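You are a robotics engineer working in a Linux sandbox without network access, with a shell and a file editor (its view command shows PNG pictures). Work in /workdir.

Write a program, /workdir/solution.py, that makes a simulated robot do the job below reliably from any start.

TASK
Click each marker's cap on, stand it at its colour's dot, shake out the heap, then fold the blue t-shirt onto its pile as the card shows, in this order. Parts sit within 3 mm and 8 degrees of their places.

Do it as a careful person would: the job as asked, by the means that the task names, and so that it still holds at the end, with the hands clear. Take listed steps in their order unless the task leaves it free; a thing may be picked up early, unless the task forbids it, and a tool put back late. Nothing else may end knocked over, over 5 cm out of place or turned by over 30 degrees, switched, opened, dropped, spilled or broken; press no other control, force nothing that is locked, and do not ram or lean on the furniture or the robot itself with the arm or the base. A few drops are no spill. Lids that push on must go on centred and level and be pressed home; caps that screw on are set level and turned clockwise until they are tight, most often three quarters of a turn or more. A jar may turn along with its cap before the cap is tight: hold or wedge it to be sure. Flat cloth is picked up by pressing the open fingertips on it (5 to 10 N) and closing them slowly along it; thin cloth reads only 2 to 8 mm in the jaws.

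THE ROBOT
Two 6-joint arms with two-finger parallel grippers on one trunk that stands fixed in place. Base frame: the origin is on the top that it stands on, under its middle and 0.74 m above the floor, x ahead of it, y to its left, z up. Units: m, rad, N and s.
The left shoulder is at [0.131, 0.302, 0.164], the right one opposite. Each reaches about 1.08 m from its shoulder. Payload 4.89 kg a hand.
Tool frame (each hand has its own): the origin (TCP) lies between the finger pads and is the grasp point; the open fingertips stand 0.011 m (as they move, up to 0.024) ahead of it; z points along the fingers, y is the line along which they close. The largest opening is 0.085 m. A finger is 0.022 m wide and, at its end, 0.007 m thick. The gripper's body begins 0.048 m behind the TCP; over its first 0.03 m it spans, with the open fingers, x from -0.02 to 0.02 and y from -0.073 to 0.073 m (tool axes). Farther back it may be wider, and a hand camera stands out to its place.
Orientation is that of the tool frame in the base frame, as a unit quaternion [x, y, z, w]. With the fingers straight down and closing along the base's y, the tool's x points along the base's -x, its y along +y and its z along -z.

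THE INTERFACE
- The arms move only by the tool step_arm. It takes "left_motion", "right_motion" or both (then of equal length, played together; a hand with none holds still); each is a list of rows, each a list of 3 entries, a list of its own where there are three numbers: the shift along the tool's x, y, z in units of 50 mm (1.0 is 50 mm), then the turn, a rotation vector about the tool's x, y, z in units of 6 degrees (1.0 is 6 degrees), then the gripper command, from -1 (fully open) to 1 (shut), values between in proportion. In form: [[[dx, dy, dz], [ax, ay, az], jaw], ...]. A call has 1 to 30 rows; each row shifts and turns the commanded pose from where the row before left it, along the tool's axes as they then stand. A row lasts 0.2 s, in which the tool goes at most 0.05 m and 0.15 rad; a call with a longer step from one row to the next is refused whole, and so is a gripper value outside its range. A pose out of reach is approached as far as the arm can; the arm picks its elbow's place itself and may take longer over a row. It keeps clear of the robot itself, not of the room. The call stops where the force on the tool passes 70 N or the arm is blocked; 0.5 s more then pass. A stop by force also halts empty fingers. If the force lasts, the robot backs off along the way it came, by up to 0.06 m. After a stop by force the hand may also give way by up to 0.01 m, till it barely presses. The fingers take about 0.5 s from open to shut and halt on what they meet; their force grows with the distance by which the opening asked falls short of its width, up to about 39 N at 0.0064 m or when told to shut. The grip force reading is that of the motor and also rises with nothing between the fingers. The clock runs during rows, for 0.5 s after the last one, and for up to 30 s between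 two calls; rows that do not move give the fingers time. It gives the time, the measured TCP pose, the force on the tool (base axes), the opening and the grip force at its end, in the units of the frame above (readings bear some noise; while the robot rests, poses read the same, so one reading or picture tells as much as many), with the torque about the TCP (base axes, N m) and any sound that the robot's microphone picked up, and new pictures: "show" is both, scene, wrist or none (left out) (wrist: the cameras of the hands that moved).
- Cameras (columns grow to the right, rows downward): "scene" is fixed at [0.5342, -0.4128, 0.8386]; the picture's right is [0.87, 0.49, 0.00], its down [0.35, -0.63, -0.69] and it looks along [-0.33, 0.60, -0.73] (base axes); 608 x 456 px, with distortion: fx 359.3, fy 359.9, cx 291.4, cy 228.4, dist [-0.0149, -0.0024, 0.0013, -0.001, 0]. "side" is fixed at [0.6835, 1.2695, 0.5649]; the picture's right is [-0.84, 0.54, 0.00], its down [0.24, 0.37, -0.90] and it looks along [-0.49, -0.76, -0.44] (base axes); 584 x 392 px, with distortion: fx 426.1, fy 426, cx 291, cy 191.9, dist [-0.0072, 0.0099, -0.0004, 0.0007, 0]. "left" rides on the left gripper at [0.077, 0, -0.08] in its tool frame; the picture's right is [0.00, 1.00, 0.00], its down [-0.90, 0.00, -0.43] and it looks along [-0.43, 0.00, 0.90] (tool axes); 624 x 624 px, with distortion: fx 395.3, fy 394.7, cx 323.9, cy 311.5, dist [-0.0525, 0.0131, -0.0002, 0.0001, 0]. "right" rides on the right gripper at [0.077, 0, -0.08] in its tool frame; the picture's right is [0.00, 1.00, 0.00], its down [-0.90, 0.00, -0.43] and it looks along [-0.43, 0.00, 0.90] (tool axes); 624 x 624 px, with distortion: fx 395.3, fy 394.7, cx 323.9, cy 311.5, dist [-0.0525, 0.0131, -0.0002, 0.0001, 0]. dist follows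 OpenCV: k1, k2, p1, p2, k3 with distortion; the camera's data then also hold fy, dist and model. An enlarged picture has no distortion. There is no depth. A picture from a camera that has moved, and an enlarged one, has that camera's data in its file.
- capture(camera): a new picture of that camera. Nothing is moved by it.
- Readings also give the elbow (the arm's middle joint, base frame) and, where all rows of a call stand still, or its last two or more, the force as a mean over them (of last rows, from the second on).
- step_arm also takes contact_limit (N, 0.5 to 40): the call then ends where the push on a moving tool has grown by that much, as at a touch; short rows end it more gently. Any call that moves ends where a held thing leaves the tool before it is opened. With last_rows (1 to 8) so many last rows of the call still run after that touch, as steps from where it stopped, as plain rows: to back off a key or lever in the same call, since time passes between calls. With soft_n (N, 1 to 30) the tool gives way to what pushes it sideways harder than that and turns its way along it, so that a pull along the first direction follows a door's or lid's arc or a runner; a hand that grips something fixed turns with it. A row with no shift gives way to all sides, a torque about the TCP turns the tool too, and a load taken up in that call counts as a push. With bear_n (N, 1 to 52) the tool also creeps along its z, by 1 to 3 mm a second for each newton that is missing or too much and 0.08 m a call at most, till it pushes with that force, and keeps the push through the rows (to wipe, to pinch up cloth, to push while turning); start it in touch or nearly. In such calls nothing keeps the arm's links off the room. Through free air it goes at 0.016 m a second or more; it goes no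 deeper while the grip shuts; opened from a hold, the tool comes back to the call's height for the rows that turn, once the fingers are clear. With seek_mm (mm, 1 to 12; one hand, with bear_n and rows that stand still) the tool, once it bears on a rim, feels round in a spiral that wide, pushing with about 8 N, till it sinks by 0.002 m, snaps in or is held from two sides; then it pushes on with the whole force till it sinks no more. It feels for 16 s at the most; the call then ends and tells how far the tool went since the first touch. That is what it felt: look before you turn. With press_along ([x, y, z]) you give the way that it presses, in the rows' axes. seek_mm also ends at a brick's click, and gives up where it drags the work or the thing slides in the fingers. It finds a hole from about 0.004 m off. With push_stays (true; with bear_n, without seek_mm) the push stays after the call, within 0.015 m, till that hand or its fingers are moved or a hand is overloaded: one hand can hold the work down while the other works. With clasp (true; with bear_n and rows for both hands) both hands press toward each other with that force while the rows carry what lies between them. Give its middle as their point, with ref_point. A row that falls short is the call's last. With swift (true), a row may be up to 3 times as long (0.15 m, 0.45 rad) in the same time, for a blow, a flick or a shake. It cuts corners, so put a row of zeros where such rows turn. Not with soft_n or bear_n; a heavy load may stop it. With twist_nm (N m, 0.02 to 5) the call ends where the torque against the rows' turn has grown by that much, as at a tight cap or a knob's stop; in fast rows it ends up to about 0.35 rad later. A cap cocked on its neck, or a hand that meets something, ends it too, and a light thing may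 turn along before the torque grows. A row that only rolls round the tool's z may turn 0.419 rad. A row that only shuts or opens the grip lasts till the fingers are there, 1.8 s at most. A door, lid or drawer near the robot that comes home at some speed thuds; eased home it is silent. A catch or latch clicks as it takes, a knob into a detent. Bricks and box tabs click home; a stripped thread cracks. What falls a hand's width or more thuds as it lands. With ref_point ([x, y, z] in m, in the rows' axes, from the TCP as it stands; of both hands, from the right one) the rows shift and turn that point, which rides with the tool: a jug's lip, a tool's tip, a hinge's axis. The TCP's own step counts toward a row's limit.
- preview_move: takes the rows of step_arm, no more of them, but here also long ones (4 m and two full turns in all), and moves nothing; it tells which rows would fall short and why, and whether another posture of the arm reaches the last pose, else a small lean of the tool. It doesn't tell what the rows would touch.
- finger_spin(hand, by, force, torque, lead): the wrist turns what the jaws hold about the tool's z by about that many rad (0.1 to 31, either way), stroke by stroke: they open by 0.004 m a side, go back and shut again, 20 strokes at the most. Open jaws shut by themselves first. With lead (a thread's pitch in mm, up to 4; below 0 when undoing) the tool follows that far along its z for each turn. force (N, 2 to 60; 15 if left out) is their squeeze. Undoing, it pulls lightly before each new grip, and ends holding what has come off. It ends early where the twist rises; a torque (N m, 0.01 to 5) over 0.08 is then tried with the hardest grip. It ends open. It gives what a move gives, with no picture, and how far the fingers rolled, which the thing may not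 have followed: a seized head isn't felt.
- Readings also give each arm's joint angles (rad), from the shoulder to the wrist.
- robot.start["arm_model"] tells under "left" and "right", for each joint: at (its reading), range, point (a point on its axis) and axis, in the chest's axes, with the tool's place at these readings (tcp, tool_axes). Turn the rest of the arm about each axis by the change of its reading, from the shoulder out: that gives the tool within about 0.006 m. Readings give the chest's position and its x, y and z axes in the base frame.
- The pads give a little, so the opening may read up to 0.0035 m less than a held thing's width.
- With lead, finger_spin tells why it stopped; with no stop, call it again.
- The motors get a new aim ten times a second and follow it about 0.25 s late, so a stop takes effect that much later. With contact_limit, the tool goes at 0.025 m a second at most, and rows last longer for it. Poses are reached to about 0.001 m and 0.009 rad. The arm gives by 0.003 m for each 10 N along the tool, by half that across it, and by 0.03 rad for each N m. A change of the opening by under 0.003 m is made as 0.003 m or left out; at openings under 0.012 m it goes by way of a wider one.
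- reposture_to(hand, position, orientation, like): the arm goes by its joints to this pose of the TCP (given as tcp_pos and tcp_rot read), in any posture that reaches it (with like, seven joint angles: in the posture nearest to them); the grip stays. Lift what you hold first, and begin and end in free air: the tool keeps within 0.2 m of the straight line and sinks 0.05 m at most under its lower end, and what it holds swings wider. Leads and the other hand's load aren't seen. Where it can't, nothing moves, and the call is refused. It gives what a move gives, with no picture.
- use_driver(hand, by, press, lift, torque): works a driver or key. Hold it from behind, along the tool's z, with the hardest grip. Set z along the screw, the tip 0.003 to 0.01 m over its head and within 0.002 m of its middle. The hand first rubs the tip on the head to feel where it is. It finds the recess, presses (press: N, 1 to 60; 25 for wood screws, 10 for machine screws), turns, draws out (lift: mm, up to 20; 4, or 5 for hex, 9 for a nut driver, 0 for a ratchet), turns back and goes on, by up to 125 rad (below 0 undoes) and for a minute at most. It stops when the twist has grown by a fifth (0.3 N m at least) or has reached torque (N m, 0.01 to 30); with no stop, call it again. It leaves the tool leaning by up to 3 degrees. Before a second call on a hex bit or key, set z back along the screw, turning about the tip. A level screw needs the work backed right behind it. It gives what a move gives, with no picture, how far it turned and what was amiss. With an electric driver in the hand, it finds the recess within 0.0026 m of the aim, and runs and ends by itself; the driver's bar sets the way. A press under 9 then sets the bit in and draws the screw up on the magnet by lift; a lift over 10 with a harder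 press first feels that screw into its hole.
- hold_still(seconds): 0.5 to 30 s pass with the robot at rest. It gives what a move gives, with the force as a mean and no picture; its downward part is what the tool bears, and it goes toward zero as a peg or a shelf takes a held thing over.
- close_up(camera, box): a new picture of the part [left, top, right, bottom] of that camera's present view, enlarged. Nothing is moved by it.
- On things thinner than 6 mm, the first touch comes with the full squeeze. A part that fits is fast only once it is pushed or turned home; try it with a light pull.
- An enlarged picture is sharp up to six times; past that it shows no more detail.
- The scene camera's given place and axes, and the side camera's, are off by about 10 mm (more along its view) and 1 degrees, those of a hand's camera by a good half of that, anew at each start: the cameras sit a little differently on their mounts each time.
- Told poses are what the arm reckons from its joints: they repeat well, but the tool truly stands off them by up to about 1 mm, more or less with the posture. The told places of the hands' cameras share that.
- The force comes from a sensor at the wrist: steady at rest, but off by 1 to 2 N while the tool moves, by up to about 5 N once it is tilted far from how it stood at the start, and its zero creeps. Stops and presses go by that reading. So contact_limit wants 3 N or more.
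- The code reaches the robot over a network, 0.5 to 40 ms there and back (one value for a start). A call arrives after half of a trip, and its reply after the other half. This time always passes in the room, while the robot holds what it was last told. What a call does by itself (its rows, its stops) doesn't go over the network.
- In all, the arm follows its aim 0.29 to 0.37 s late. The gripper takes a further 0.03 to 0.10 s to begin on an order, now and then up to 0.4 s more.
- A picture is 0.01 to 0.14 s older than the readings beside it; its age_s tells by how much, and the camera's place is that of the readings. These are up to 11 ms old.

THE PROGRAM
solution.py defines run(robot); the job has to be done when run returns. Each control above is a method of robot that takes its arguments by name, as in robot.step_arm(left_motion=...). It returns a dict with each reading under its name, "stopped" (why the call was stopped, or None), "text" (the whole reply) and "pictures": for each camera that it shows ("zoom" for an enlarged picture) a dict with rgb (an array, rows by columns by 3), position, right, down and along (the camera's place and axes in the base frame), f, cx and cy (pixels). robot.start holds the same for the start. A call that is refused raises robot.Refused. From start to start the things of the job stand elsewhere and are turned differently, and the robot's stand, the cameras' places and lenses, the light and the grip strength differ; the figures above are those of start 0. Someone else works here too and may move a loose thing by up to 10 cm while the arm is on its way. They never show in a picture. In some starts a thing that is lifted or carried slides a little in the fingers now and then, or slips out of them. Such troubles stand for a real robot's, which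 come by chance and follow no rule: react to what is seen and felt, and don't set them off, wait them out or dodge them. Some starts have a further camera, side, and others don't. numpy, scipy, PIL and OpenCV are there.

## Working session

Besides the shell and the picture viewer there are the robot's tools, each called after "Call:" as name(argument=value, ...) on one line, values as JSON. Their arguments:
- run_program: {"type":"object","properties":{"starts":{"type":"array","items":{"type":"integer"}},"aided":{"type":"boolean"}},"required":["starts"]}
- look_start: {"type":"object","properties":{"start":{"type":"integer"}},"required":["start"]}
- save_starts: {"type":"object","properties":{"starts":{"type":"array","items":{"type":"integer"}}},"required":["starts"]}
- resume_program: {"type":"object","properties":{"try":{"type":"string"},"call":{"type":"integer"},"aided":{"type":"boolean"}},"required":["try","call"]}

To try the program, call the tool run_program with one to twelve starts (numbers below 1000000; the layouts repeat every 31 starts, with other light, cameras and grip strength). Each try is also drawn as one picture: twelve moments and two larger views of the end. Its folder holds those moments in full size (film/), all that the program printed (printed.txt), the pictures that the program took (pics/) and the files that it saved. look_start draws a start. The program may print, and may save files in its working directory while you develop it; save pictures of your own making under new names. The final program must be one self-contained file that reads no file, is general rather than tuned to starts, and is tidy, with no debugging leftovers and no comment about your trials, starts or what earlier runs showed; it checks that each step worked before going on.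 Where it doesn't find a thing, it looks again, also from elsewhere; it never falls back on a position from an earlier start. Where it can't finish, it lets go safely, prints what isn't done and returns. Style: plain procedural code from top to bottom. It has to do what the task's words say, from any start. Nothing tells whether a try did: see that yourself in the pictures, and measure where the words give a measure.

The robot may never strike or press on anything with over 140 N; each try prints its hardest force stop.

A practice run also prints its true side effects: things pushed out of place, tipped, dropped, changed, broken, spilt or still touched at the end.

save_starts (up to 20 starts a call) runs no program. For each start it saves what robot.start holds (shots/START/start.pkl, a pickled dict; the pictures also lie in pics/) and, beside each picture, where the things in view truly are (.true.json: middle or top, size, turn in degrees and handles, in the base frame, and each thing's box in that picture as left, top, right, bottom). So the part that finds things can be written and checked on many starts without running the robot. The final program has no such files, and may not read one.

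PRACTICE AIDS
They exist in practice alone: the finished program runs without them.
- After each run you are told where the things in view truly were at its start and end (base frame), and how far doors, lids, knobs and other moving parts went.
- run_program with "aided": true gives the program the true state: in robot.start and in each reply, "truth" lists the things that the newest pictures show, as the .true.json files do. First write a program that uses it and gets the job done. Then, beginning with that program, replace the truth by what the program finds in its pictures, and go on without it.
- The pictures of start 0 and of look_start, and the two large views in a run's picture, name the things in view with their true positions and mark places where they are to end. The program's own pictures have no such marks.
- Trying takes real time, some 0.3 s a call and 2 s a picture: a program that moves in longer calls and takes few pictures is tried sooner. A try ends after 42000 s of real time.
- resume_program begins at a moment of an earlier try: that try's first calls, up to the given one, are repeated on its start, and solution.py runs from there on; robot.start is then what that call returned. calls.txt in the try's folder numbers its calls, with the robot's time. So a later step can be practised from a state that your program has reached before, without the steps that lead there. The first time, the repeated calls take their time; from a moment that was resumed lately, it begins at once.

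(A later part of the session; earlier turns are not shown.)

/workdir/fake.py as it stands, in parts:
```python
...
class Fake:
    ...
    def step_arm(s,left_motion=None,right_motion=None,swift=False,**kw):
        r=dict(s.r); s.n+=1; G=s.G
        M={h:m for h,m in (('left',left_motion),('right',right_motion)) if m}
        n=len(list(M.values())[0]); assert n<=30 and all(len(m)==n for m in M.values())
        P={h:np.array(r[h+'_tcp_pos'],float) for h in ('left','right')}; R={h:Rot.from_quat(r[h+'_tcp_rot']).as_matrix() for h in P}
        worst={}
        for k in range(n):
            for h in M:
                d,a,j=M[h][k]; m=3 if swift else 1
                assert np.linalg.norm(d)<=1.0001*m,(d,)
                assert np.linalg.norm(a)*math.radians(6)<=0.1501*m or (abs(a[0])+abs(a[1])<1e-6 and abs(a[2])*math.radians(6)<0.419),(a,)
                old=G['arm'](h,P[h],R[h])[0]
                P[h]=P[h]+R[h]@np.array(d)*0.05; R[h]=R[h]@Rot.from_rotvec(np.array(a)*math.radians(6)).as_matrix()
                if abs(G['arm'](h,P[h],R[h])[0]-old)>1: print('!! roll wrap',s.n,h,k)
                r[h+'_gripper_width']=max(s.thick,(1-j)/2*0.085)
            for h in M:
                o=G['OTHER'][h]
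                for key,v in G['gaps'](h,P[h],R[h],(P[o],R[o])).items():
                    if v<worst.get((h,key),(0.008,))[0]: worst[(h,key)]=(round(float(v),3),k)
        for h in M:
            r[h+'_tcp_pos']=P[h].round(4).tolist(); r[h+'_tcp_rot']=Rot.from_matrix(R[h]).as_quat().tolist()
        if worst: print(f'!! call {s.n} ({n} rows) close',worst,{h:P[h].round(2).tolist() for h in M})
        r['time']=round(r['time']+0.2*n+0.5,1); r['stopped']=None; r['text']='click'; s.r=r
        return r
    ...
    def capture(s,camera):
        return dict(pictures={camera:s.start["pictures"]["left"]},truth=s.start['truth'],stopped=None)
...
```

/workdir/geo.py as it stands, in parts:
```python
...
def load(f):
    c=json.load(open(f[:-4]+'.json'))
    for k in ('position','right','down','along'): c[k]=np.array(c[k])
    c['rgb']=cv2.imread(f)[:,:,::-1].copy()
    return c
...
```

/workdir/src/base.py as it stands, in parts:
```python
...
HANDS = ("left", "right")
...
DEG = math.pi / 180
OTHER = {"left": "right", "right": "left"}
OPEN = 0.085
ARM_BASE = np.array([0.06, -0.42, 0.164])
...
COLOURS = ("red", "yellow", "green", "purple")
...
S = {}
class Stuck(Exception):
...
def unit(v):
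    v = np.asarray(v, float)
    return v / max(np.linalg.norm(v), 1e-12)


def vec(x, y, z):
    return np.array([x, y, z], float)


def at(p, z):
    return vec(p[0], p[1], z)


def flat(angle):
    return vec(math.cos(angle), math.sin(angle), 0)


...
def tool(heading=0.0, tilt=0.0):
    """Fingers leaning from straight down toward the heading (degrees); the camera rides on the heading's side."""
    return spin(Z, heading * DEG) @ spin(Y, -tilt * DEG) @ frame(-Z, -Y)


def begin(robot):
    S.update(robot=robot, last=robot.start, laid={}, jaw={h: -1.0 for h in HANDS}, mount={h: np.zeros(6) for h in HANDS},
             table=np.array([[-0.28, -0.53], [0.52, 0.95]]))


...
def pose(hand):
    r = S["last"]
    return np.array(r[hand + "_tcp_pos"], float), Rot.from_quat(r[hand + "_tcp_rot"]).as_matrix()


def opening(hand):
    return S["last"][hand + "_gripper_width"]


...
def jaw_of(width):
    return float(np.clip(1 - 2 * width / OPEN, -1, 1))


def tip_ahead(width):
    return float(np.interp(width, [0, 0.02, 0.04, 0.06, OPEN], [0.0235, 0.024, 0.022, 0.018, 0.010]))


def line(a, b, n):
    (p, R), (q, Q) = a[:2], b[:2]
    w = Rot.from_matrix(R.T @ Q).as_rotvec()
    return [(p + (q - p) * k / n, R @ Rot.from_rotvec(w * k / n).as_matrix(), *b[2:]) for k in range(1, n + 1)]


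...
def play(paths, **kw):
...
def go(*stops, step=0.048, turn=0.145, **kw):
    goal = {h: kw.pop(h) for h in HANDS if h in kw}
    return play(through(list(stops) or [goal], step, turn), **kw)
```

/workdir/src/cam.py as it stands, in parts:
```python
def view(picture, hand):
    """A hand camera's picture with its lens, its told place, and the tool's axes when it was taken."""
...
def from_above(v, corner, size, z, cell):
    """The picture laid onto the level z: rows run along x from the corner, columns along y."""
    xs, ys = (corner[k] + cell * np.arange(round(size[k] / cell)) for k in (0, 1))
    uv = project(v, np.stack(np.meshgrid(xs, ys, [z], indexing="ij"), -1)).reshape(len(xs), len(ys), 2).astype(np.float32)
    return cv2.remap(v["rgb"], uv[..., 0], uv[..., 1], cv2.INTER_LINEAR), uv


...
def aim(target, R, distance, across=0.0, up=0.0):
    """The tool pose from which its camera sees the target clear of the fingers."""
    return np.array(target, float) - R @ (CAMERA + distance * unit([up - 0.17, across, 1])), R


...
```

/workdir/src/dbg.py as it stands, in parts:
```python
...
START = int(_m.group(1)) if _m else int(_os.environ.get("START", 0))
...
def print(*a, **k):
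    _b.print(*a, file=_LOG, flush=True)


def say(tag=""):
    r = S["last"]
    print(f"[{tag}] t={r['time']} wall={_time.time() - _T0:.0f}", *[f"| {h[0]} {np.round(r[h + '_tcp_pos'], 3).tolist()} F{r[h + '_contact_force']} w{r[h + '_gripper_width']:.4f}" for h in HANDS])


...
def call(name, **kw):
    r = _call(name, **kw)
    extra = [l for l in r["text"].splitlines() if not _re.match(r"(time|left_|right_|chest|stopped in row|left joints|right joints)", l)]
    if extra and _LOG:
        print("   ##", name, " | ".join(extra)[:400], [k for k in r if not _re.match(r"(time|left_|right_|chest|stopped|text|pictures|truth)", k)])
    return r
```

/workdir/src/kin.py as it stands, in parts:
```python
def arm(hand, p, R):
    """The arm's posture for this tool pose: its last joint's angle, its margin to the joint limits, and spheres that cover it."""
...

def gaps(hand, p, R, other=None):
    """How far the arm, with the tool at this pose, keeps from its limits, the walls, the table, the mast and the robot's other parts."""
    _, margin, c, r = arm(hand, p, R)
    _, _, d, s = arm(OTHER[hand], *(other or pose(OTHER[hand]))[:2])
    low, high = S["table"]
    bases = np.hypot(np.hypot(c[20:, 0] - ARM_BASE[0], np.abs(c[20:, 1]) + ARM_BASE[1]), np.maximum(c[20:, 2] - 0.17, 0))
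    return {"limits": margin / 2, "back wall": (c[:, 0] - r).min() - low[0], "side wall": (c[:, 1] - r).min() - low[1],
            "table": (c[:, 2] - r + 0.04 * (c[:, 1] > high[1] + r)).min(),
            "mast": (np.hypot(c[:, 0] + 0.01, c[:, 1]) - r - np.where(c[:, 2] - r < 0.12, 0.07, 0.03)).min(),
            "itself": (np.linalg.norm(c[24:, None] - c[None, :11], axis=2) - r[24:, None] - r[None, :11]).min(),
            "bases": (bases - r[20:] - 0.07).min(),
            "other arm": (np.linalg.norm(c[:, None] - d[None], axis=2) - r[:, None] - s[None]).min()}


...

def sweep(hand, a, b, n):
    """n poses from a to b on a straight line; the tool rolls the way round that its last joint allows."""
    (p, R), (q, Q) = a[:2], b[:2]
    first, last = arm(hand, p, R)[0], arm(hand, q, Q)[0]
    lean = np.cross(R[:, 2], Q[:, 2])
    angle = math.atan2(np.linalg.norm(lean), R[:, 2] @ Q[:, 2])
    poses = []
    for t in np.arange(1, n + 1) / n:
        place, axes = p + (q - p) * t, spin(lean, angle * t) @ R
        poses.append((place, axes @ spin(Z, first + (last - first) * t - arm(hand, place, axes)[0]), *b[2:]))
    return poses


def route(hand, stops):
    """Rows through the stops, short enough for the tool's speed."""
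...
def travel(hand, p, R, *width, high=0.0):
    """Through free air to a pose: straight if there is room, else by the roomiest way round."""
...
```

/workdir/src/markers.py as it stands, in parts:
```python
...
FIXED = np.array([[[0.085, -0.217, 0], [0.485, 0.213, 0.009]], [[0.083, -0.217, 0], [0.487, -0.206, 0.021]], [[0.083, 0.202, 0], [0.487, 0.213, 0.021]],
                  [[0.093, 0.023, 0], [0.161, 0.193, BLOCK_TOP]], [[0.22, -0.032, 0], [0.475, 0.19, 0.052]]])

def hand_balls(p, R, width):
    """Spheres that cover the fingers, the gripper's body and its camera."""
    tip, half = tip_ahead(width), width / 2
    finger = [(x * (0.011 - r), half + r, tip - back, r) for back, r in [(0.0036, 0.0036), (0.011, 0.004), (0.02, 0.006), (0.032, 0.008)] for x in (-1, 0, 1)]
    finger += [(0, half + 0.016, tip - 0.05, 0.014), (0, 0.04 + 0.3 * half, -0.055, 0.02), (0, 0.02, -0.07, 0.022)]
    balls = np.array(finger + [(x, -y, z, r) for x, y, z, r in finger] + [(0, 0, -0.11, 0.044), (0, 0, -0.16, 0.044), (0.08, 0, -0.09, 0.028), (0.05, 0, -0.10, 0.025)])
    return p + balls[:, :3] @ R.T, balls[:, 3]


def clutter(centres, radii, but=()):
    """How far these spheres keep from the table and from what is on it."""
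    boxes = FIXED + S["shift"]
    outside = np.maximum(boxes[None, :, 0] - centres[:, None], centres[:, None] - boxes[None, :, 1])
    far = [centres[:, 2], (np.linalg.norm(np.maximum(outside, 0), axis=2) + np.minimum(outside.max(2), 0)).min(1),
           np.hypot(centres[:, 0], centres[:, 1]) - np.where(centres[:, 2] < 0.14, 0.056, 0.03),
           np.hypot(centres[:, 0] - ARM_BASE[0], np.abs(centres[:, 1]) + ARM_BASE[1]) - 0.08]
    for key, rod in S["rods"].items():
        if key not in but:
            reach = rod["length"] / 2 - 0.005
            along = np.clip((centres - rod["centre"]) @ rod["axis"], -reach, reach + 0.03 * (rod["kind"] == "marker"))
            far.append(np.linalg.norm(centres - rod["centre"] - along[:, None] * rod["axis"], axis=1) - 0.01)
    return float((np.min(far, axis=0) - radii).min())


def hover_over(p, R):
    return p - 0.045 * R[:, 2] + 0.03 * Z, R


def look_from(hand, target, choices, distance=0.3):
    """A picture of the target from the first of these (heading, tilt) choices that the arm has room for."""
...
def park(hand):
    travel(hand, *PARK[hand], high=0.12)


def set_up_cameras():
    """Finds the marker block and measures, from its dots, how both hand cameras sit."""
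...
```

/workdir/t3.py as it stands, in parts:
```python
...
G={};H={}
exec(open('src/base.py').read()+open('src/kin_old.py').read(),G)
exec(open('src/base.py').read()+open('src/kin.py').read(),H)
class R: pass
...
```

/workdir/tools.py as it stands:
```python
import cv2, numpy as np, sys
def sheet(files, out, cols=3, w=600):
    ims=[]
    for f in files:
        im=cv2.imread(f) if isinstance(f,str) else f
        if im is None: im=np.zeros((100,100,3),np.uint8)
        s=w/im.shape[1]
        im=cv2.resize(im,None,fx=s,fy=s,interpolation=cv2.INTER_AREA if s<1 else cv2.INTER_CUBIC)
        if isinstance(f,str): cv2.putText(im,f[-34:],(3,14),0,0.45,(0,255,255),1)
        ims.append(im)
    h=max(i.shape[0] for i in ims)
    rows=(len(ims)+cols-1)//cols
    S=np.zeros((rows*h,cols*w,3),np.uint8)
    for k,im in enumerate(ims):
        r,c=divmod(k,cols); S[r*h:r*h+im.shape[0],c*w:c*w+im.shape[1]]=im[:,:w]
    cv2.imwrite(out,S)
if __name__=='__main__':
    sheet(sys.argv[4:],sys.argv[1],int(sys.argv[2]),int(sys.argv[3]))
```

View /workdir/start0/pics/000_scene.png

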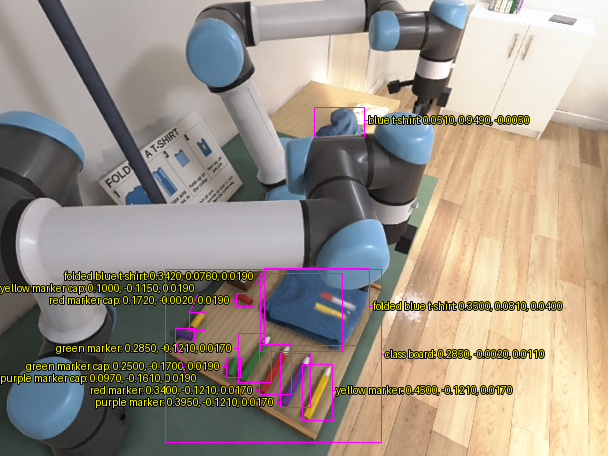

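View /workdir/start0/pics/000_side.png

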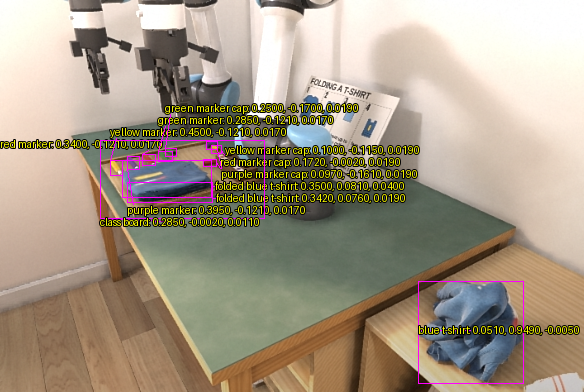

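```bash
cd /workdir; ls runs/005_start3/pics runs/006_start0/pics runs/004_start5/pics | grep png | tr '\n' ' '; cat runs/006_start0/printed.txt | cut -c1-260 | head -60; cat src/x3.py; which gcc g++ cc clang; python -c "import numba" ; python -c "import torch"; pip list 2>/dev/null | head -50
```

```text
000_left.png 000_right.png 000_scene.png 000_side.png 003_right.png 006_right.png 008_right.png 009_zoom.png 011_left.png 014_left.png 015_zoom.png 000_left.png 000_right.png 000_scene.png 000_side.png 008_side.png 014_side.png 015_scene.png 016_left.png 018_right.png 000_left.png 000_right.png 000_scene.png 000_side.png 010_right.png 011_side.png 013_right.png 023_left.png 024_side.png 026_left.png 032_side.png 033_scene.png 034_left.png 035_right.png [c] t=6.3 wall=8 | l [0.052, 0.95, 0.05] F[-0.1, 0.1, 0.3] w0.0851 | r [0.45, -0.05, 0.4] F[-0.2, -1.5, 2.8] w0.0851
[d] t=17.7 wall=108 | l [0.052, 0.95, 0.053] F[0.4, 0.2, -0.1] w0.0060 | r [0.45, -0.05, 0.4] F[0.0, -1.2, 2.9] w0.0851
[e] t=24.5 wall=205 | l [0.451, 0.25, 0.719] F[-0.7, -0.6, 0.6] w0.0055 | r [0.45, -0.05, 0.4] F[-0.1, -1.1, 2.9] w0.0851
[shaken] t=26.9 wall=236 | l [0.451, 0.251, 0.718] F[-0.4, -0.8, 0.7] w0.0055 | r [0.45, -0.05, 0.4] F[-0.1, -1.0, 3.7] w0.0851
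   truth {'own_corners': [[0.498, 0.178, 0.536], [0.524, 0.213, 0.598], [0.54, 0.202, 0.468], [0.433, 0.2, 0.446]], 'neck': [0.444, 0.268, 0.448], 'lies_open': 0.1, 'top_z': 0.752}
   truth {'own_corners': [[0.499, 0.177, 0.536], [0.524, 0.213, 0.598], [0.546, 0.201, 0.468], [0.434, 0.201, 0.446]], 'neck': [0.445, 0.268, 0.448], 'lies_open': 0.1, 'top_z': 0.752}
[right has] t=37.4 wall=358 | l [0.451, 0.251, 0.718] F[-0.2, -0.3, 0.4] w0.0055 | r [0.434, 0.2, 0.46] F[-0.4, -1.7, 2.5] w0.0044
[up] t=42.1 wall=408 | l [0.4, 0.551, 0.552] F[-0.6, -1.4, 1.4] w0.0851 | r [0.47, -0.001, 0.819] F[-0.4, -0.8, 2.4] w0.0044
[shaken] t=44.6 wall=432 | l [0.4, 0.551, 0.552] F[-0.4, -0.6, 1.5] w0.0851 | r [0.47, -0.001, 0.82] F[0.3, -1.2, 2.4] w0.0044
   truth {'own_corners': [[0.422, -0.024, 0.489], [0.505, 0.051, 0.355], [0.474, -0.005, 0.516], [0.468, 0.003, 0.802]], 'neck': [0.492, 0.037, 0.78], 'lies_open': 0.11, 'top_z': 0.849}
   truth {'own_corners': [[0.422, -0.024, 0.489], [0.505, 0.051, 0.355], [0.474, -0.004, 0.516], [0.468, 0.002, 0.802]], 'neck': [0.492, 0.037, 0.78], 'lies_open': 0.11, 'top_z': 0.849}
[left has] t=56.9 wall=558 | l [0.505, 0.051, 0.369] F[-0.2, -0.7, 1.3] w0.0021 | r [0.47, -0.001, 0.819] F[0.3, -1.2, 2.9] w0.0044
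[stretched] t=59.3 wall=585 | l [0.551, 0.27, 0.551] F[-0.5, -4.6, 0.8] w0.0021 | r [0.55, -0.269, 0.549] F[-0.3, 2.7, 3.2] w0.0044
   truth {'own_corners': [[0.59, 0.016, 0.346], [0.553, 0.268, 0.541], [0.566, 0.012, 0.348], [0.546, -0.268, 0.531]], 'neck': [0.583, -0.212, 0.521], 'lies_open': 0.17, 'top_z': 0.599}

def tool(heading, tilt, roll=0.0):
    """Fingers tilted from straight down toward the heading."""
    return spin(Z, heading) @ spin(Y, -tilt) @ down(0) @ spin(Z, roll)


def shake(hand, n=3, a=0.10):
    p, R = pose(hand)
    path = []
    for k in range(n):
        path += [(p - Z * a, R), (p, R)]
    play({hand: path + [(p, R)] * 3}, swift=True)


def shut(hand, width, n=4):
    p, R = pose(hand)
    now = S["last"][hand + "_gripper_width"]
    play({hand: [(p + Z * 0.0005 * k, R, now + (width - now) * min(1, k / (n - 1))) for k in range(1, n + 1)]})


def run(robot):
    begin(robot)
    D = math.radians
    t = [t for t in robot.start["truth"] if t["name"] == "blue t-shirt"][0]
    c = np.array(t["centre"])
    go(left=([0.3, 0.85, 0.35], down(0)), right=([0.45, -0.15, 0.40], tool(D(30), D(40))))
    go(left=([c[0], c[1], 0.2], down(0)), right=([0.45, -0.05, 0.40], tool(D(60), D(80))))
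    go(left=([c[0], c[1], 0.05], down(0)), step=0.03); say("c")
    shut("left", 0); say("d")
    a, b, d = (vec(c[0], c[1], 0.45), down(0)), (vec(0.35, 0.75, 0.6), tool(0, D(20))), (vec(0.45, 0.25, 0.72), tool(D(-40), D(60)))
    play({"left": line(pose("left"), a, 9) + line(a, b, 10) + line(b, d, 11)}); say("e")
    shake("left"); say("shaken")
    t = shot("right", "side")
    low = np.array(min(t["own_corners"], key=lambda p: p[2])) + Z * 0.012
    R = tool(D(60), D(80))
    go(right=(low - R[:, 2] * 0.10, R))
    shot("right")
    go(right=(low + R[:, 2] * 0.0, R), step=0.03)
    shut("right", 0); say("right has")
    shut("left", 0.085)
    go(left=([0.40, 0.55, 0.55], tool(D(-40), D(60))), right=([0.47, 0.0, 0.82], tool(D(55), D(80)))); say("up")
    shake("right"); say("shaken")
    go(left=([0.42, 0.22, 0.35], tool(D(-45), D(55))))
    t = shot("left", "side")
    low = np.array(min(t["own_corners"], key=lambda p: p[2])) + Z * 0.012
    R = tool(D(-45), D(55))
    go(left=(low - R[:, 2] * 0.10, R))
    shot("left")
    go(left=(low, R), step=0.03)
    shut("left", 0); say("left has")
    go(left=([0.55, 0.27, 0.55], tool(D(-40), D(65))), right=([0.55, -0.27, 0.55], tool(D(40), D(65)))); say("stretched")
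    shot("side", "scene", "left", "right")which: no gcc in (/usr/local/sbin:/usr/local/bin:/usr/sbin:/usr/bin:/sbin:/bin)
which: no g++ in (/usr/local/sbin:/usr/local/bin:/usr/sbin:/usr/bin:/sbin:/bin)
which: no cc in (/usr/local/sbin:/usr/local/bin:/usr/sbin:/usr/bin:/sbin:/bin)
which: no clang in (/usr/local/sbin:/usr/local/bin:/usr/sbin:/usr/bin:/sbin:/bin)
Traceback (most recent call last):
  File "<string>", line 1, in <module>
    import numba
ModuleNotFoundError: No module named 'numba'
Traceback (most recent call last):
  File "<string>", line 1, in <module>
    import torch
ModuleNotFoundError: No module named 'torch'
```

```bash
cd /workdir; python tools.py tmp/a.png 4 400 runs/006_start0/pics/011_side.png runs/006_start0/pics/010_right.png runs/006_start0/pics/024_side.png runs/006_start0/pics/023_left.png runs/006_start0/pics/032_side.png runs/006_start0/pics/033_scene.png runs/004_start5/pics/009_zoom.png runs/004_start5/pics/011_left.png; python - <<'E'
import json
t=json.load(open('shots/0/pics/000_side.true.json'))
for x in t['things']:
    if 'shirt' in x['name']: print(x)
E
```

```text
{'name': 'blue t-shirt', 'centre': [0.051, 0.949, -0.005], 'corners': [[0.144, 0.902, -0.034], [0.132, 1.038, -0.033], [-0.025, 1.003, -0.03], [-0.037, 0.855, -0.036]], 'top_z': 0.088, 'own_corners': [[0.031, 0.87, -0.038], [0.028, 0.948, -0.039], [0.151, 0.946, -0.039], [-0.032, 0.903, -0.037]], 'lies_open': 0.17, 'neck': [0.12, 1.029, -0.038], 'box': [418, 281, 523, 383]}
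{'name': 'folded blue t-shirt', 'centre': [0.35, 0.081, 0.04], 'size': [0.215, 0.244, 0.021], 'yaw': 91.0, 'tilt': 0, 'foot_top_z': [0.03, 0.05], 'box': [122, 160, 211, 197]}
{'name': 'folded blue t-shirt', 'centre': [0.342, 0.076, 0.019], 'size': [0.215, 0.244, 0.021], 'yaw': 89.0, 'tilt': 0, 'foot_top_z': [0.007, 0.031], 'box': [127, 182, 212, 202]}
```

View /workdir/tmp/a.png

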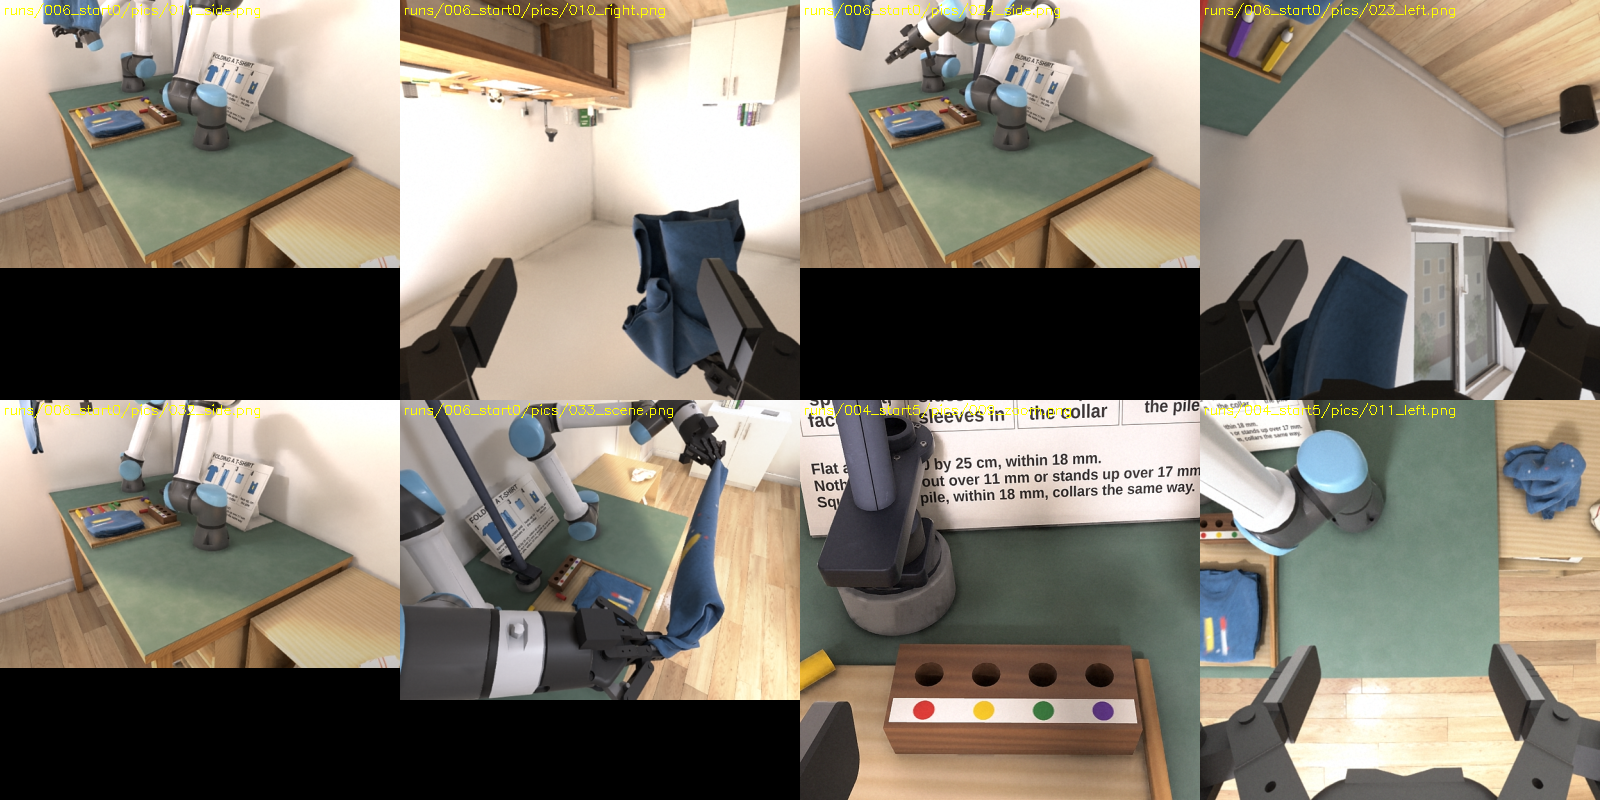

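```bash
cd /workdir; python - <<'E'
import pickle,numpy as np
s=pickle.load(open('shots/0/start.pkl','rb'))
m=s['arm_model']
print(type(m), m.keys())
for k,v in m['left'].items():
    if isinstance(v,list) and isinstance(v[0],dict):
        for j in v: print(j)
    else: print(k,v)
E
python tools.py tmp/a.png 3 540 shots/4/pics/000_scene.png shots/4/pics/000_left.png shots/9/pics/000_side.png shots/8/pics/000_side.png shots/10/pics/000_scene.png shots/11/pics/000_left.png; ls shots/8/pics shots/9/pics
```

```text
<class 'dict'> dict_keys(['left', 'right'])
at [-0.5428, -0.33964, 0.0, 1.85214, 1.51285, 1.57272, -0.54367]
range [[-2.96706, 2.96706], [-1.65806, 1.95477], [0.0, 0.0], [0.03491, 2.86234], [-1.15192, 4.76475], [-2.96706, 2.96706], [-3.05433, 3.05433]]
point [[0.06, 0.42, 0.0], [0.1313, 0.3018, 0.0], [0.1313, 0.3018, 0.0], [-0.0576, 0.3409, 0.4008], [0.2775, 0.543, 0.4236], [0.3431, 0.4343, 0.4236], [0.4286, 0.4861, 0.3236]]
axis [[0.0, 0.0, -1.0], [-0.5166, 0.8562, 0.0], [0.0, 0.0, 0.0], [-0.5166, 0.8562, 0.0], [0.5166, -0.8562, 0.0], [0.8562, 0.5166, 0.0004], [0.0007, -0.0019, 1.0]]
slides [False, False, False, False, False, False, False]
tcp [0.4285, 0.4864, 0.1816]
tool_axes [[-1.0, 0.0008, 0.0007], [0.0008, 1.0, 0.0019], [-0.0007, 0.0019, -1.0]]
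shots/8/pics:
000_left.json
000_left.png
000_left.true.json
000_right.json
000_right.png
000_right.true.json
000_scene.json
000_scene.png
000_scene.true.json
000_side.json
000_side.png
000_side.true.json

shots/9/pics:
000_left.json
000_left.png
000_left.true.json
000_right.json
000_right.png
000_right.true.json
000_scene.json
000_scene.png
000_scene.true.json
000_side.json
000_side.png
000_side.true.json
```

View /workdir/tmp/a.png

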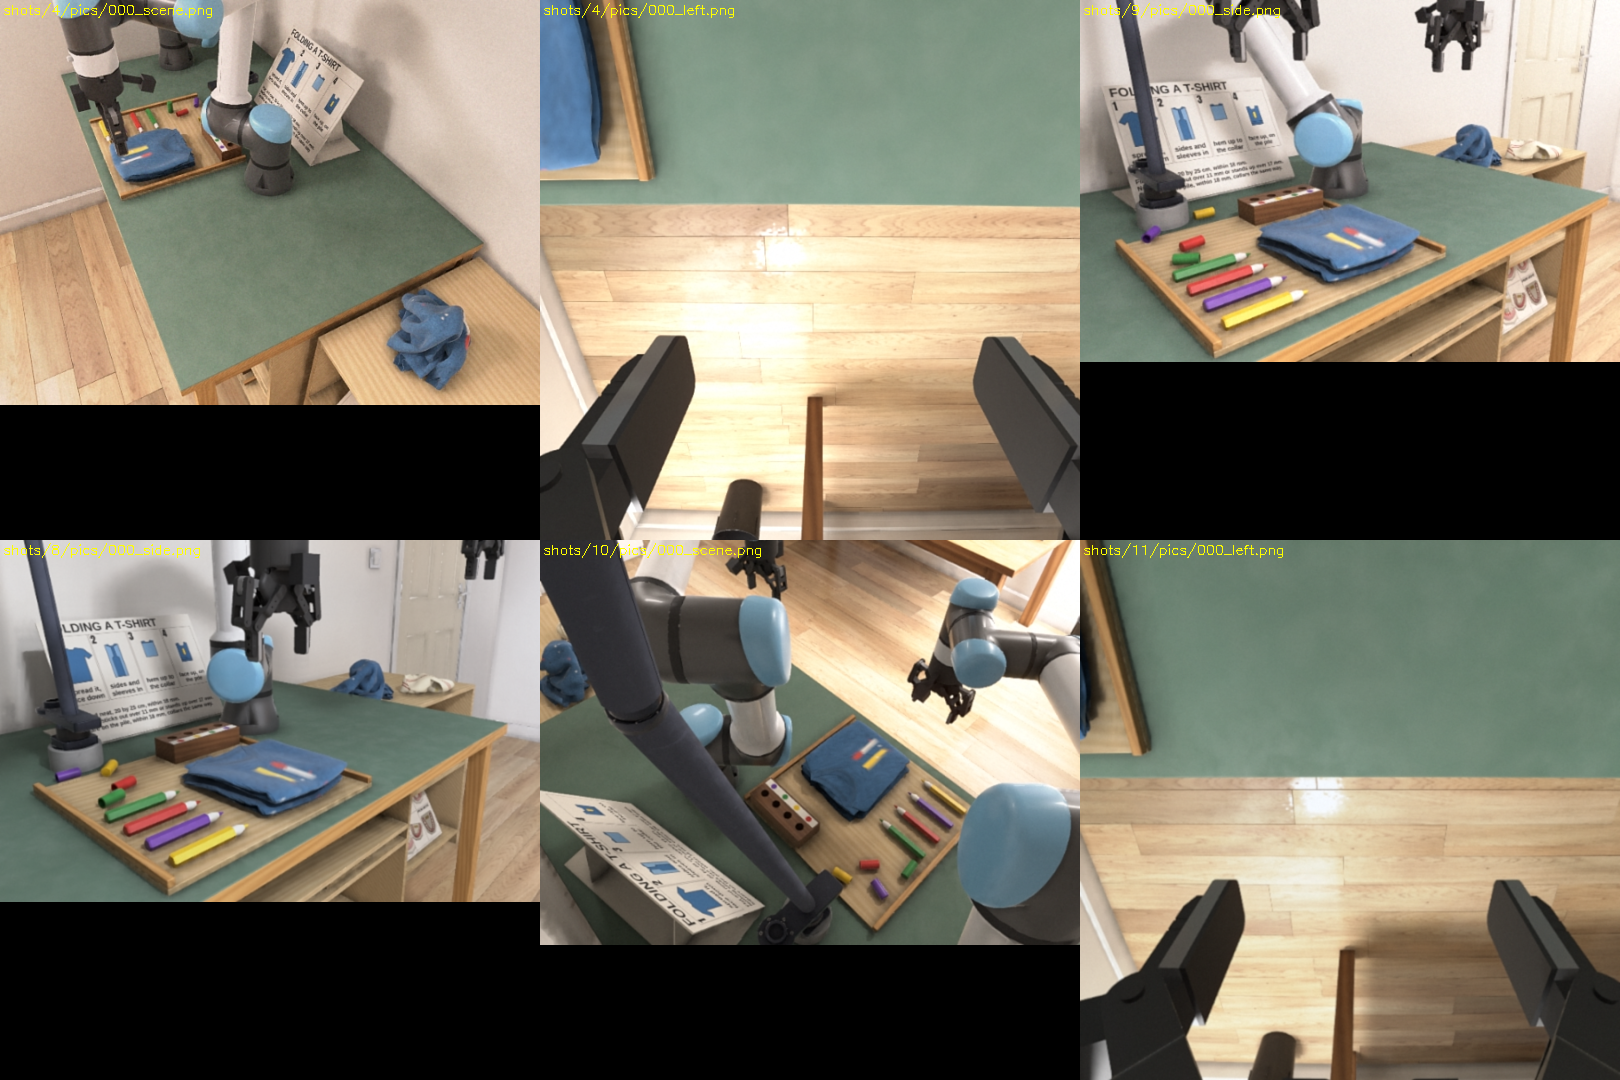

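```bash
cd /workdir; python - <<'E'
import re
k=open('src/kin.py').read()
m=open('src/markers.py').read()
# move FIXED, hand_balls, clutter into kin
fixed=m[m.index('FIXED = '):m.index('def hand_balls')]
hb=m[m.index('def hand_balls'):m.index('def hover_over')]
m=m.replace(fixed,'\n\n').replace(hb,'')
old=k[k.index('def gaps'):k.index('def sweep')]
new='''def gaps(hand, p, R):
    """How far the arm, with the tool at this pose, keeps from its limits, the walls, the table, the things on it and the robot's fixed parts."""
    _, margin, c, r = arm(hand, p, R)
    low, high = S["table"]
    bases = np.hypot(np.hypot(c[20:, 0] - ARM_BASE[0], np.abs(c[20:, 1]) + ARM_BASE[1]), np.maximum(c[20:, 2] - 0.17, 0))
    return {"limits": margin / 2, "back wall": (c[:, 0] - r).min() - low[0], "side wall": (c[:, 1] - r).min() - low[1],
            "table": (c[:, 2] - r + 0.04 * (c[:, 1] > high[1] + r)).min(), "things": clutter(c, r, tall=True),
            "mast": (np.hypot(c[:, 0] + 0.01, c[:, 1]) - r - np.where(c[:, 2] - r < 0.12, 0.07, 0.03)).min(),
            "itself": (np.linalg.norm(c[24:, None] - c[None, :11], axis=2) - r[24:, None] - r[None, :11]).min(),
            "bases": (bases - r[20:] - 0.07).min()}


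def apart(one, two):
    (c, r), (d, s) = one, two
    return (np.linalg.norm(c[:, None] - d[None], axis=2) - r[:, None] - s[None]).min()


def room(hand, p, R, other=None):
    between = apart(arm(hand, p, R)[2:], arm(OTHER[hand], *(other or pose(OTHER[hand]))[:2])[2:])
    return min(between, *gaps(hand, p, R).values())


'''
hb=hb[:hb.index('def clutter')]+'''def clutter(centres, radii, but=(), tall=False):
    """How far these spheres keep from the table and from what is on it, or only from the tall things."""
    boxes = FIXED + S["shift"]
    outside = np.maximum(boxes[None, :, 0] - centres[:, None], centres[:, None] - boxes[None, :, 1])
    far = [(np.linalg.norm(np.maximum(outside, 0), axis=2) + np.minimum(outside.max(2), 0)).min(1)]
    if not tall:
        far += [centres[:, 2], np.hypot(centres[:, 0], centres[:, 1]) - np.where(centres[:, 2] < 0.14, 0.056, 0.03),
                np.hypot(centres[:, 0] - ARM_BASE[0], np.abs(centres[:, 1]) + ARM_BASE[1]) - 0.08]
    for key, rod in S["rods"].items():
        if key not in but and (rod["kind"] == "standing" or not tall):
            reach = rod["length"] / 2 - 0.005
            along = np.clip((centres - rod["centre"]) @ rod["axis"], -reach, reach + 0.03 * (rod["kind"] == "marker"))
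            far.append(np.linalg.norm(centres - rod["centre"] - along[:, None] * rod["axis"], axis=1) - 0.01)
    return float((np.min(far, axis=0) - radii).min())


'''
k='\n\n'+fixed+k.lstrip('\n').replace(old,hb+new)
open('src/kin.py','w').write(k); open('src/markers.py','w').write(m)
b=open('src/base.py').read()
b=b.replace('S.update(robot=robot, last=robot.start, laid={},','S.update(robot=robot, last=robot.start, rods={}, laid={}, shift=np.zeros(3),')
open('src/base.py','w').write(b)
f=open('fake.py').read()
f=f.replace("for key,v in G['gaps'](h,P[h],R[h],(P[o],R[o])).items():","for key,v in dict(G['gaps'](h,P[h],R[h]),other=G['apart'](G['arm'](h,P[h],R[h])[2:],G['arm'](o,P[o],R[o])[2:])).items():")
open('fake.py','w').write(f)
E
cat > src/cloth.py <<'E'


CELL = 0.002
TILTS = (0, 15, 30, 42, 52, 62)


def fingers_at(point, R, width=0.0):
    """The tool's place at which the lowest edge of the fingertips is at the point."""
    return np.array(point, float) - R[:, 2] * tip_ahead(width) + R[:, 0] * 0.011 * np.clip(R[2, 0] / 0.25, -1, 1)


def tip_of(hand):
    p, R = pose(hand)
    return p - fingers_at(np.zeros(3), R, opening(hand))


def heading_of(hand):
    R = pose(hand)[1]
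    return math.atan2(-R[0, 1], R[1, 1]) / DEG + 180


def leanings(hand, points, headings, turns):
    """For each heading, the steepest poses that bring the fingertips to the points, cheapest first."""
    found = []
    for heading, least in itertools.product(headings, (0, 2)):
        poses, cost = [], 0.0
        for point, turn in zip(points, turns):
            for tilt in TILTS[least:]:
                R = tool(heading + turn, tilt)
                free = min(gaps(hand, fingers_at(point, R), R).values())
                if free > 0.008:
                    poses.append((fingers_at(point, R), R))
                    cost += (tilt * (2 if point[2] < 0.02 else 1)) ** 2 / 30 + 1000 * max(0, 0.02 - free)
                    break
            else:
                break
        else:
            found.append((cost / len(points), heading, poses))
    return sorted(found, key=lambda f: f[0])


def plan(tracks, headings=None, turns=None):
    """Tool poses that take each hand's fingertips along its track of points, with room for both arms."""
    options = {}
    for hand, points in tracks.items():
        wished = (headings or {}).get(hand, range(0, 360, 20))
        options[hand] = [(cost + 0.3 * abs((heading - wished[0] + 180) % 360 - 180) * (hand in (headings or {})), poses)
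                         for cost, heading, poses in leanings(hand, points, wished, (turns or {}).get(hand, [0] * len(points)))]
    best = (-np.inf, None)
    for choice in sorted(itertools.product(*options.values()), key=lambda c: sum(o[0] for o in c))[:150]:
        poses = {hand: option[1] for hand, option in zip(tracks, choice)}
        dense = {h: poses[h][:1] + [q for a, b in zip(poses[h], poses[h][1:]) for q in line(a, b, 2)] for h in poses}
        free = 1.0
        for k in range(len(next(iter(dense.values())))):
            both = [arm(h, *(dense[h][k] if h in dense else pose(h))) for h in HANDS]
            free = min(free, apart(both[0][2:], both[1][2:]))
            if free < best[0]:
                break
        best = max(best, (free, poses), key=lambda b: b[0])
        if free > 0.012:
            break
    if best[0] < 0.0:
        raise Stuck("the arms have no room for a move with the shirt")
    return best[1]


def follow(poses, step=0.048, **kw):
    count = len(next(iter(poses.values())))
    return go(*[{h: p[k] for h, p in poses.items()} for k in range(count)], step=step, **kw)


def carry(tracks, turns=None, step=0.048, **kw):
    """Takes what the hands hold along the tracks; the hands turn about the vertical only as far as they must."""
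    headings = {h: [heading_of(h) + d for d in (0, -20, 20, -40, 40, -70, 70)] for h in tracks}
    return follow(plan(tracks, headings, turns), step, **kw)


def approach(goals):
    """Both hands through free air to their poses, together if there is room."""
    paths = {h: route(h, [(at(pose(h)[0], max(pose(h)[0][2], g[0][2])), pose(h)[1]), g]) for h, g in goals.items()}
    if len(paths) == 2:
        count = max(len(p) for p in paths.values())
        both = [{h: p[min(k, len(p) - 1)] for h, p in paths.items()} for k in range(0, count, 2)]
        if min(room(h, *b[h][:2], b[OTHER[h]]) for b in both for h in HANDS) > 0.005:
            return play(paths)
    for hand in sorted(goals, key=lambda h: -room(h, *goals[h][:2])):
        travel(hand, *goals[hand], high=0.08)


def pinch(spots, then, headings=None, width=0.04):
    """Pinches the cloth at these points, with the hands turned so that they can go on along the tracks. Gives the tracks' poses."""
    poses = plan({h: [spots[h]] + then[h] for h in spots}, headings)
    axes = {h: poses[h][0][1] for h in spots}
    approach({h: (fingers_at(spots[h] + 0.08 * Z, R, width), R, width) for h, R in axes.items()})
    say("hover")
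    down = [{h: (fingers_at(spots[h] + 0.012 * Z, R, width), R) for h, R in axes.items()} | {"step": 0.035}]
    if V["bear"]:
        go(*down)
        for h, R in axes.items():
            steps = [width] * 2 + list(np.linspace(width, 0, V["close"] + 1)[1:])
            call("step_arm", **{h + "_motion": [[[0, 0, 0], [0, 0, 0], jaw_of(w)] for w in steps]}, bear_n=V["bear"], press_along=(R.T @ -Z).tolist())
            S["jaw"][h] = 1.0
            say(f"pinch {h} {tip_of(h)} tilt {math.acos(-R[2, 2]) / DEG:.0f} heading {heading_of(h):.0f}")
    else:
        go(*down, {h: (fingers_at(spots[h] - 0.001 * Z, R, width), R) for h, R in axes.items()} | {"step": 0.007})
        say("pressed")
        play({h: [(fingers_at(spots[h] - 0.001 * Z, R, 0), R, w) for w in np.linspace(width, 0, V["close"] + 1)[1:]] for h, R in axes.items()})
        say("pinch " + " ".join(f"{h} {tip_of(h)} tilt {math.acos(-R[2, 2]) / DEG:.0f} heading {heading_of(h):.0f}" for h, R in axes.items()))
    return {h: p[1:] for h, p in poses.items()}


def let_go(hands):
    now = {h: pose(h) for h in hands}
    go({h: (p + Z * 0.008, R, 0.04) for h, (p, R) in now.items()} | {"rows": 2}, {h: (p + Z * 0.09, R) for h, (p, R) in now.items()})


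def shake(hands, size, n):
    now = {h: pose(h) for h in hands}
    play({h: [(p - Z * size, R), (p, R)] * n + [(p, R)] * 2 for h, (p, R) in now.items()}, swift=True)


def blue_shape(v, corner, size, z):
    im, uv = from_above(v, corner, size, z, CELL)
    L = np.log(cv2.GaussianBlur(im, (0, 0), 0.8).astype(float) + 8)
    m = (L[..., 2] - L[..., 1] > 0.10) & (L[..., 2] - L[..., 0] > 0.28) & (im.max(2) > 20)
    m = ndimage.binary_opening(ndimage.binary_fill_holes(ndimage.binary_closing(m, iterations=2)), iterations=1)
    lab, n = ndimage.label(m)
    m = lab == 1 + np.argmax(np.bincount(lab.ravel())[1:])
    c = max(cv2.findContours(m.astype(np.uint8), cv2.RETR_EXTERNAL, cv2.CHAIN_APPROX_NONE)[0], key=len)[:, 0]
    return c[:, ::-1] * CELL + corner, np.argwhere(m) * CELL + corner
E
cat >> src/dbg.py <<'E'


import pickle as _pickle
_count = [0]
_snap = snap
TRUTH = [None]


def snap(hand, tag=""):
    r = S["robot"].capture(camera=hand)
    v = view(r["pictures"][hand], hand)
    t = [t for t in r.get("truth") or [] if t["name"] == "blue t-shirt"]
    TRUTH[0] = t[0] if t else None
    if tag:
        _count[0] += 1
        if t:
            print("   truth", tag, t[0].get("own_corners"), t[0].get("neck"), t[0].get("lies_open"), t[0].get("top_z"))
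        if _LOG:
            _pickle.dump(dict(v=v, truth=TRUTH[0], shift=S["shift"], poses={h: pose(h) for h in HANDS}, all=r.get("truth")), open(f"v{_count[0]:02d}_{tag}.pkl", "wb"))
    return v


def fake_markers():
    for colour in COLOURS:
        S["rods"][colour, "standing"] = dict(kind="standing", colour=colour, length=0.142, centre=at(S["dots"][colour] - 0.0283 * X, 0.088), axis=Z)


def quick_setup():
    if _LOG:
        set_up_cameras()
    else:
        T = {t["name"]: t for t in S["robot"].start["truth"]}
        S["shift"] = at(np.array(T["class board"]["centre"][:2]) - [0.285, -0.002], 0)
        S["table"] = np.array([[-0.33, -0.63], [0.52, 0.80]]) + S["shift"][:2]
        S["dots"] = {c: vec(0.1475, 0.048 + 0.04 * k, 0.049) + S["shift"] for k, c in enumerate(COLOURS)}
        park("left"); park("right")
    fake_markers()
E
cat > src/z1.py <<'E'


VARIANTS = [dict(bear=7, close=3), dict(bear=0, close=1), dict(bear=7, close=1), dict(bear=0, close=3)]


def rest_right():
    return vec(0.42, -0.02, 0.30) + S["shift"], tool(110, 20), OPEN


def overview(tag):
    p, R = aim(vec(0.30, 0.51, 0) + S["shift"], tool(180, 8), 0.66)
    approach({"left": (p, R, OPEN), "right": rest_right()})
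    v = snap("left", tag)
    say("looked")
    return v


def inside(body, end, r=0.025):
    return body[np.linalg.norm(body - end[:2], axis=1) < r].mean(0)


def run(robot):
    global V
    begin(robot)
    V = VARIANTS[ORDER.index(START) % len(VARIANTS)]
    print(V)
    quick_setup()
    dx, dy, _ = sh = S["shift"]
    edge = 0.52 + dx
    approach({"left": (*aim(vec(0.02, 0.95, -0.04) + sh, tool(200, 5), 0.36), OPEN), "right": rest_right()})
    v = snap("left", "heap")
    if _LOG:
        c, body = blue_shape(v, np.array([-0.25 + dx, 0.78 + dy]), (0.5, 0.4), -0.03)
        p = inside(body, c[np.argmax(np.linalg.norm(c - body.mean(0), axis=1))])
    else:
        p = np.array([0.14 + dx, 0.95 + dy])
    print("heap point", p)
    y0 = max(0.30 + dy, 0.30)
    poses = pinch({"left": at(p, -0.04)}, {"left": [at(p, 0.3), vec(0.25 + dx, 0.80 + dy, 0.58), vec(0.36, y0 + 0.08, 0.66)]})
    follow(poses); say("hang")
    shake(["left"], 0.10, 3); say("shaken")
    travel("right", *aim(vec(0.36, y0 + 0.08, 0.3), tool(100, 75), 0.62))
    snap("right", "hang")
    L = tip_of("left")[2] - min(q[2] for q in TRUTH[0]["own_corners"] + [TRUTH[0]["neck"]]) if _LOG and TRUTH[0] else 0.55
    print("hang length", L)
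    a = vec(0.39, y0 + 0.01, 0)
    way = flat(110 * DEG)
    carry({"left": [at(a, L + 0.02), at(a + 0.10 * way, L - 0.06), at(a + 0.40 * way, max(0.05, L - 0.33))]}); say("laid")
    look_from("right", a + 0.12 * way, [(90, 25), (80, 35), (70, 45)], 0.35)
    v = snap("right", "tail")
    if _LOG:
        c, body = blue_shape(v, np.array([0.15, 0.22 + dy]), (0.40, 0.33), 0.003)
        p = inside(body, c[np.argmax(np.linalg.norm(c - tip_of("left")[:2], axis=1))])
    else:
        p = (a + 0.05 * way)[:2]
    print("tail point", p)
    hang = lambda span, z: {"right": vec(edge + 0.04, 0.70 + dy - span, z), "left": vec(edge + 0.02, 0.70 + dy, z)}
    pinch({"right": at(p, 0)}, {"right": [at(p, 0.2)]})
    span = L - 0.06
    carry({"right": [at(p, 0.22), hang(span, 0.35)["right"]], "left": [tip_of("left") + 0.1 * Z, hang(span, 0.35)["left"]]}); say("up")
    go(left=(pose("left")[0] + Y * 0.05, pose("left")[1]), right=(pose("right")[0] - Y * 0.05, pose("right")[1]), step=0.005, contact_limit=3); say("taut")
    span = np.linalg.norm(tip_of("left") - tip_of("right"))
    print("span", span)
    span -= 0.012
    follow({h: [(pose(h)[0] + Y * (0.006 if h == "right" else -0.006), pose(h)[1])] for h in HANDS})
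    shake(HANDS, 0.09, 2); say("shaken")
    snap("right", "diag_hang")
    b = vec(0.33, max(0.29, 0.26 + dy), 0)
    rights = [vec(edge + 0.04, 0.24 + dy, 0.14), at(b + 0.10 * X, 0.07), at(b, 0.025)]
    carry({"right": rights, "left": [r + span * flat(t * DEG) for r, t in zip(rights, (93, 112, 130))]}); say("laid")
    A, B = tip_of("right"), tip_of("left")
    let_go(HANDS)
    v = overview("diag")
    if _LOG:
        c, body = blue_shape(v, np.array([-0.15, 0.22 + dy]), (0.70 + dx, 0.60), 0.003)
        across = np.cross(unit(B - A), Z)[:2]
        q = inside(body, c[np.argmax(c @ across)])
        p = inside(body, c[np.argmin(c @ unit(B - A)[:2])])
        q = np.minimum(q, [edge - 0.015, 0.785 + dy])
    else:
        p, q = A[:2], (A + 0.41 * flat(68 * DEG))[:2]
    span = np.linalg.norm(p - q)
    print("side points", p, q, span)
    H = hang(span, 0.40)
    poses = pinch({"right": at(p, 0), "left": at(q, 0)}, {"right": [at(p, 0.2), H["right"]], "left": [at(q, 0.2), H["left"]]})
    follow(poses); say("up")
    shake(HANDS, 0.09, 2); say("shaken")
    b = vec(0.22 + dx / 2, max(0.22, 0.25 + dy), 0)
    rights = [vec(edge + 0.04, 0.29 + dy, 0.14), at(b + 0.14 * X, 0.07), at(b, 0.025)]
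    carry({"right": rights, "left": [r + span * flat(t * DEG) for r, t in zip(rights, (95, 108, 117))]}); say("laid")
    let_go(HANDS)
    overview("side")


ORDER = [31, 35, 33, 44, 32, 39, 34, 45, 36, 40, 37, 41]
E
./mk.sh base.py kin.py cam.py dbg.py rods.py markers.py cloth.py z1.py; time python dry.py 31 35 33 44 | grep '!!'
```

```text
!! start 31
!! call 32 (18 rows) close {('left', 'itself'): (0.006, 15)} {'left': [0.03, 0.62, 0.05], 'right': [0.22, 0.25, 0.05]}
!! time 105.2
!! start 35
!! call 9 (12 rows) close {('right', 'limits'): (-0.012, 11)} {'right': [0.45, -0.02, 0.46]}
!! call 11 (25 rows) close {('right', 'limits'): (-0.0, 0)} {'right': [0.35, 0.39, 0.23]}
!! call 29 (4 rows) close {('left', 'other'): (-0.007, 3), ('right', 'other'): (-0.007, 3)} {'left': [0.03, 0.72, 0.14], 'right': [0.22, 0.35, 0.14]}
!! time 79.1
!! start 33
!! call 10 (17 rows) close {('left', 'things'): (-0.005, 1)} {'left': [0.25, 0.74, 0.24]}
!! call 22 (25 rows) close {('left', 'things'): (0.005, 24)} {'left': [0.4, 0.56, 0.57]}
!! call 23 (24 rows) close {('left', 'things'): (0.005, 0)} {'left': [0.48, 0.69, 0.1], 'right': [0.33, 0.31, 0.1]}
!! call 29 (18 rows) close {('left', 'other'): (0.006, 16), ('right', 'other'): (0.006, 16)} {'left': [0.06, 0.67, 0.05], 'right': [0.24, 0.3, 0.05]}
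!! call 30 (4 rows) close {('left', 'other'): (-0.049, 3), ('right', 'other'): (-0.049, 3)} {'left': [0.06, 0.67, 0.14], 'right': [0.24, 0.3, 0.14]}
!! call 31 (9 rows) close {('right', 'other'): (-0.044, 1)} {'right': [0.47, 0.03, 0.3]}
!! call 32 (28 rows) close {('left', 'things'): (0.005, 27)} {'left': [0.4, 0.56, 0.57]}
!! time 83.0
!! start 44
!! Stuck('the left arm finds no free way') ['  File "<string>", line 1047, in run', '  File "<string>", line 986, in overview', '  File "<string>", line 931, in approach', '  File "<string>", line 260, in travel']
!! time 54.5
real	0m5.611s
user	0m5.555s
sys	0m0.130s
```

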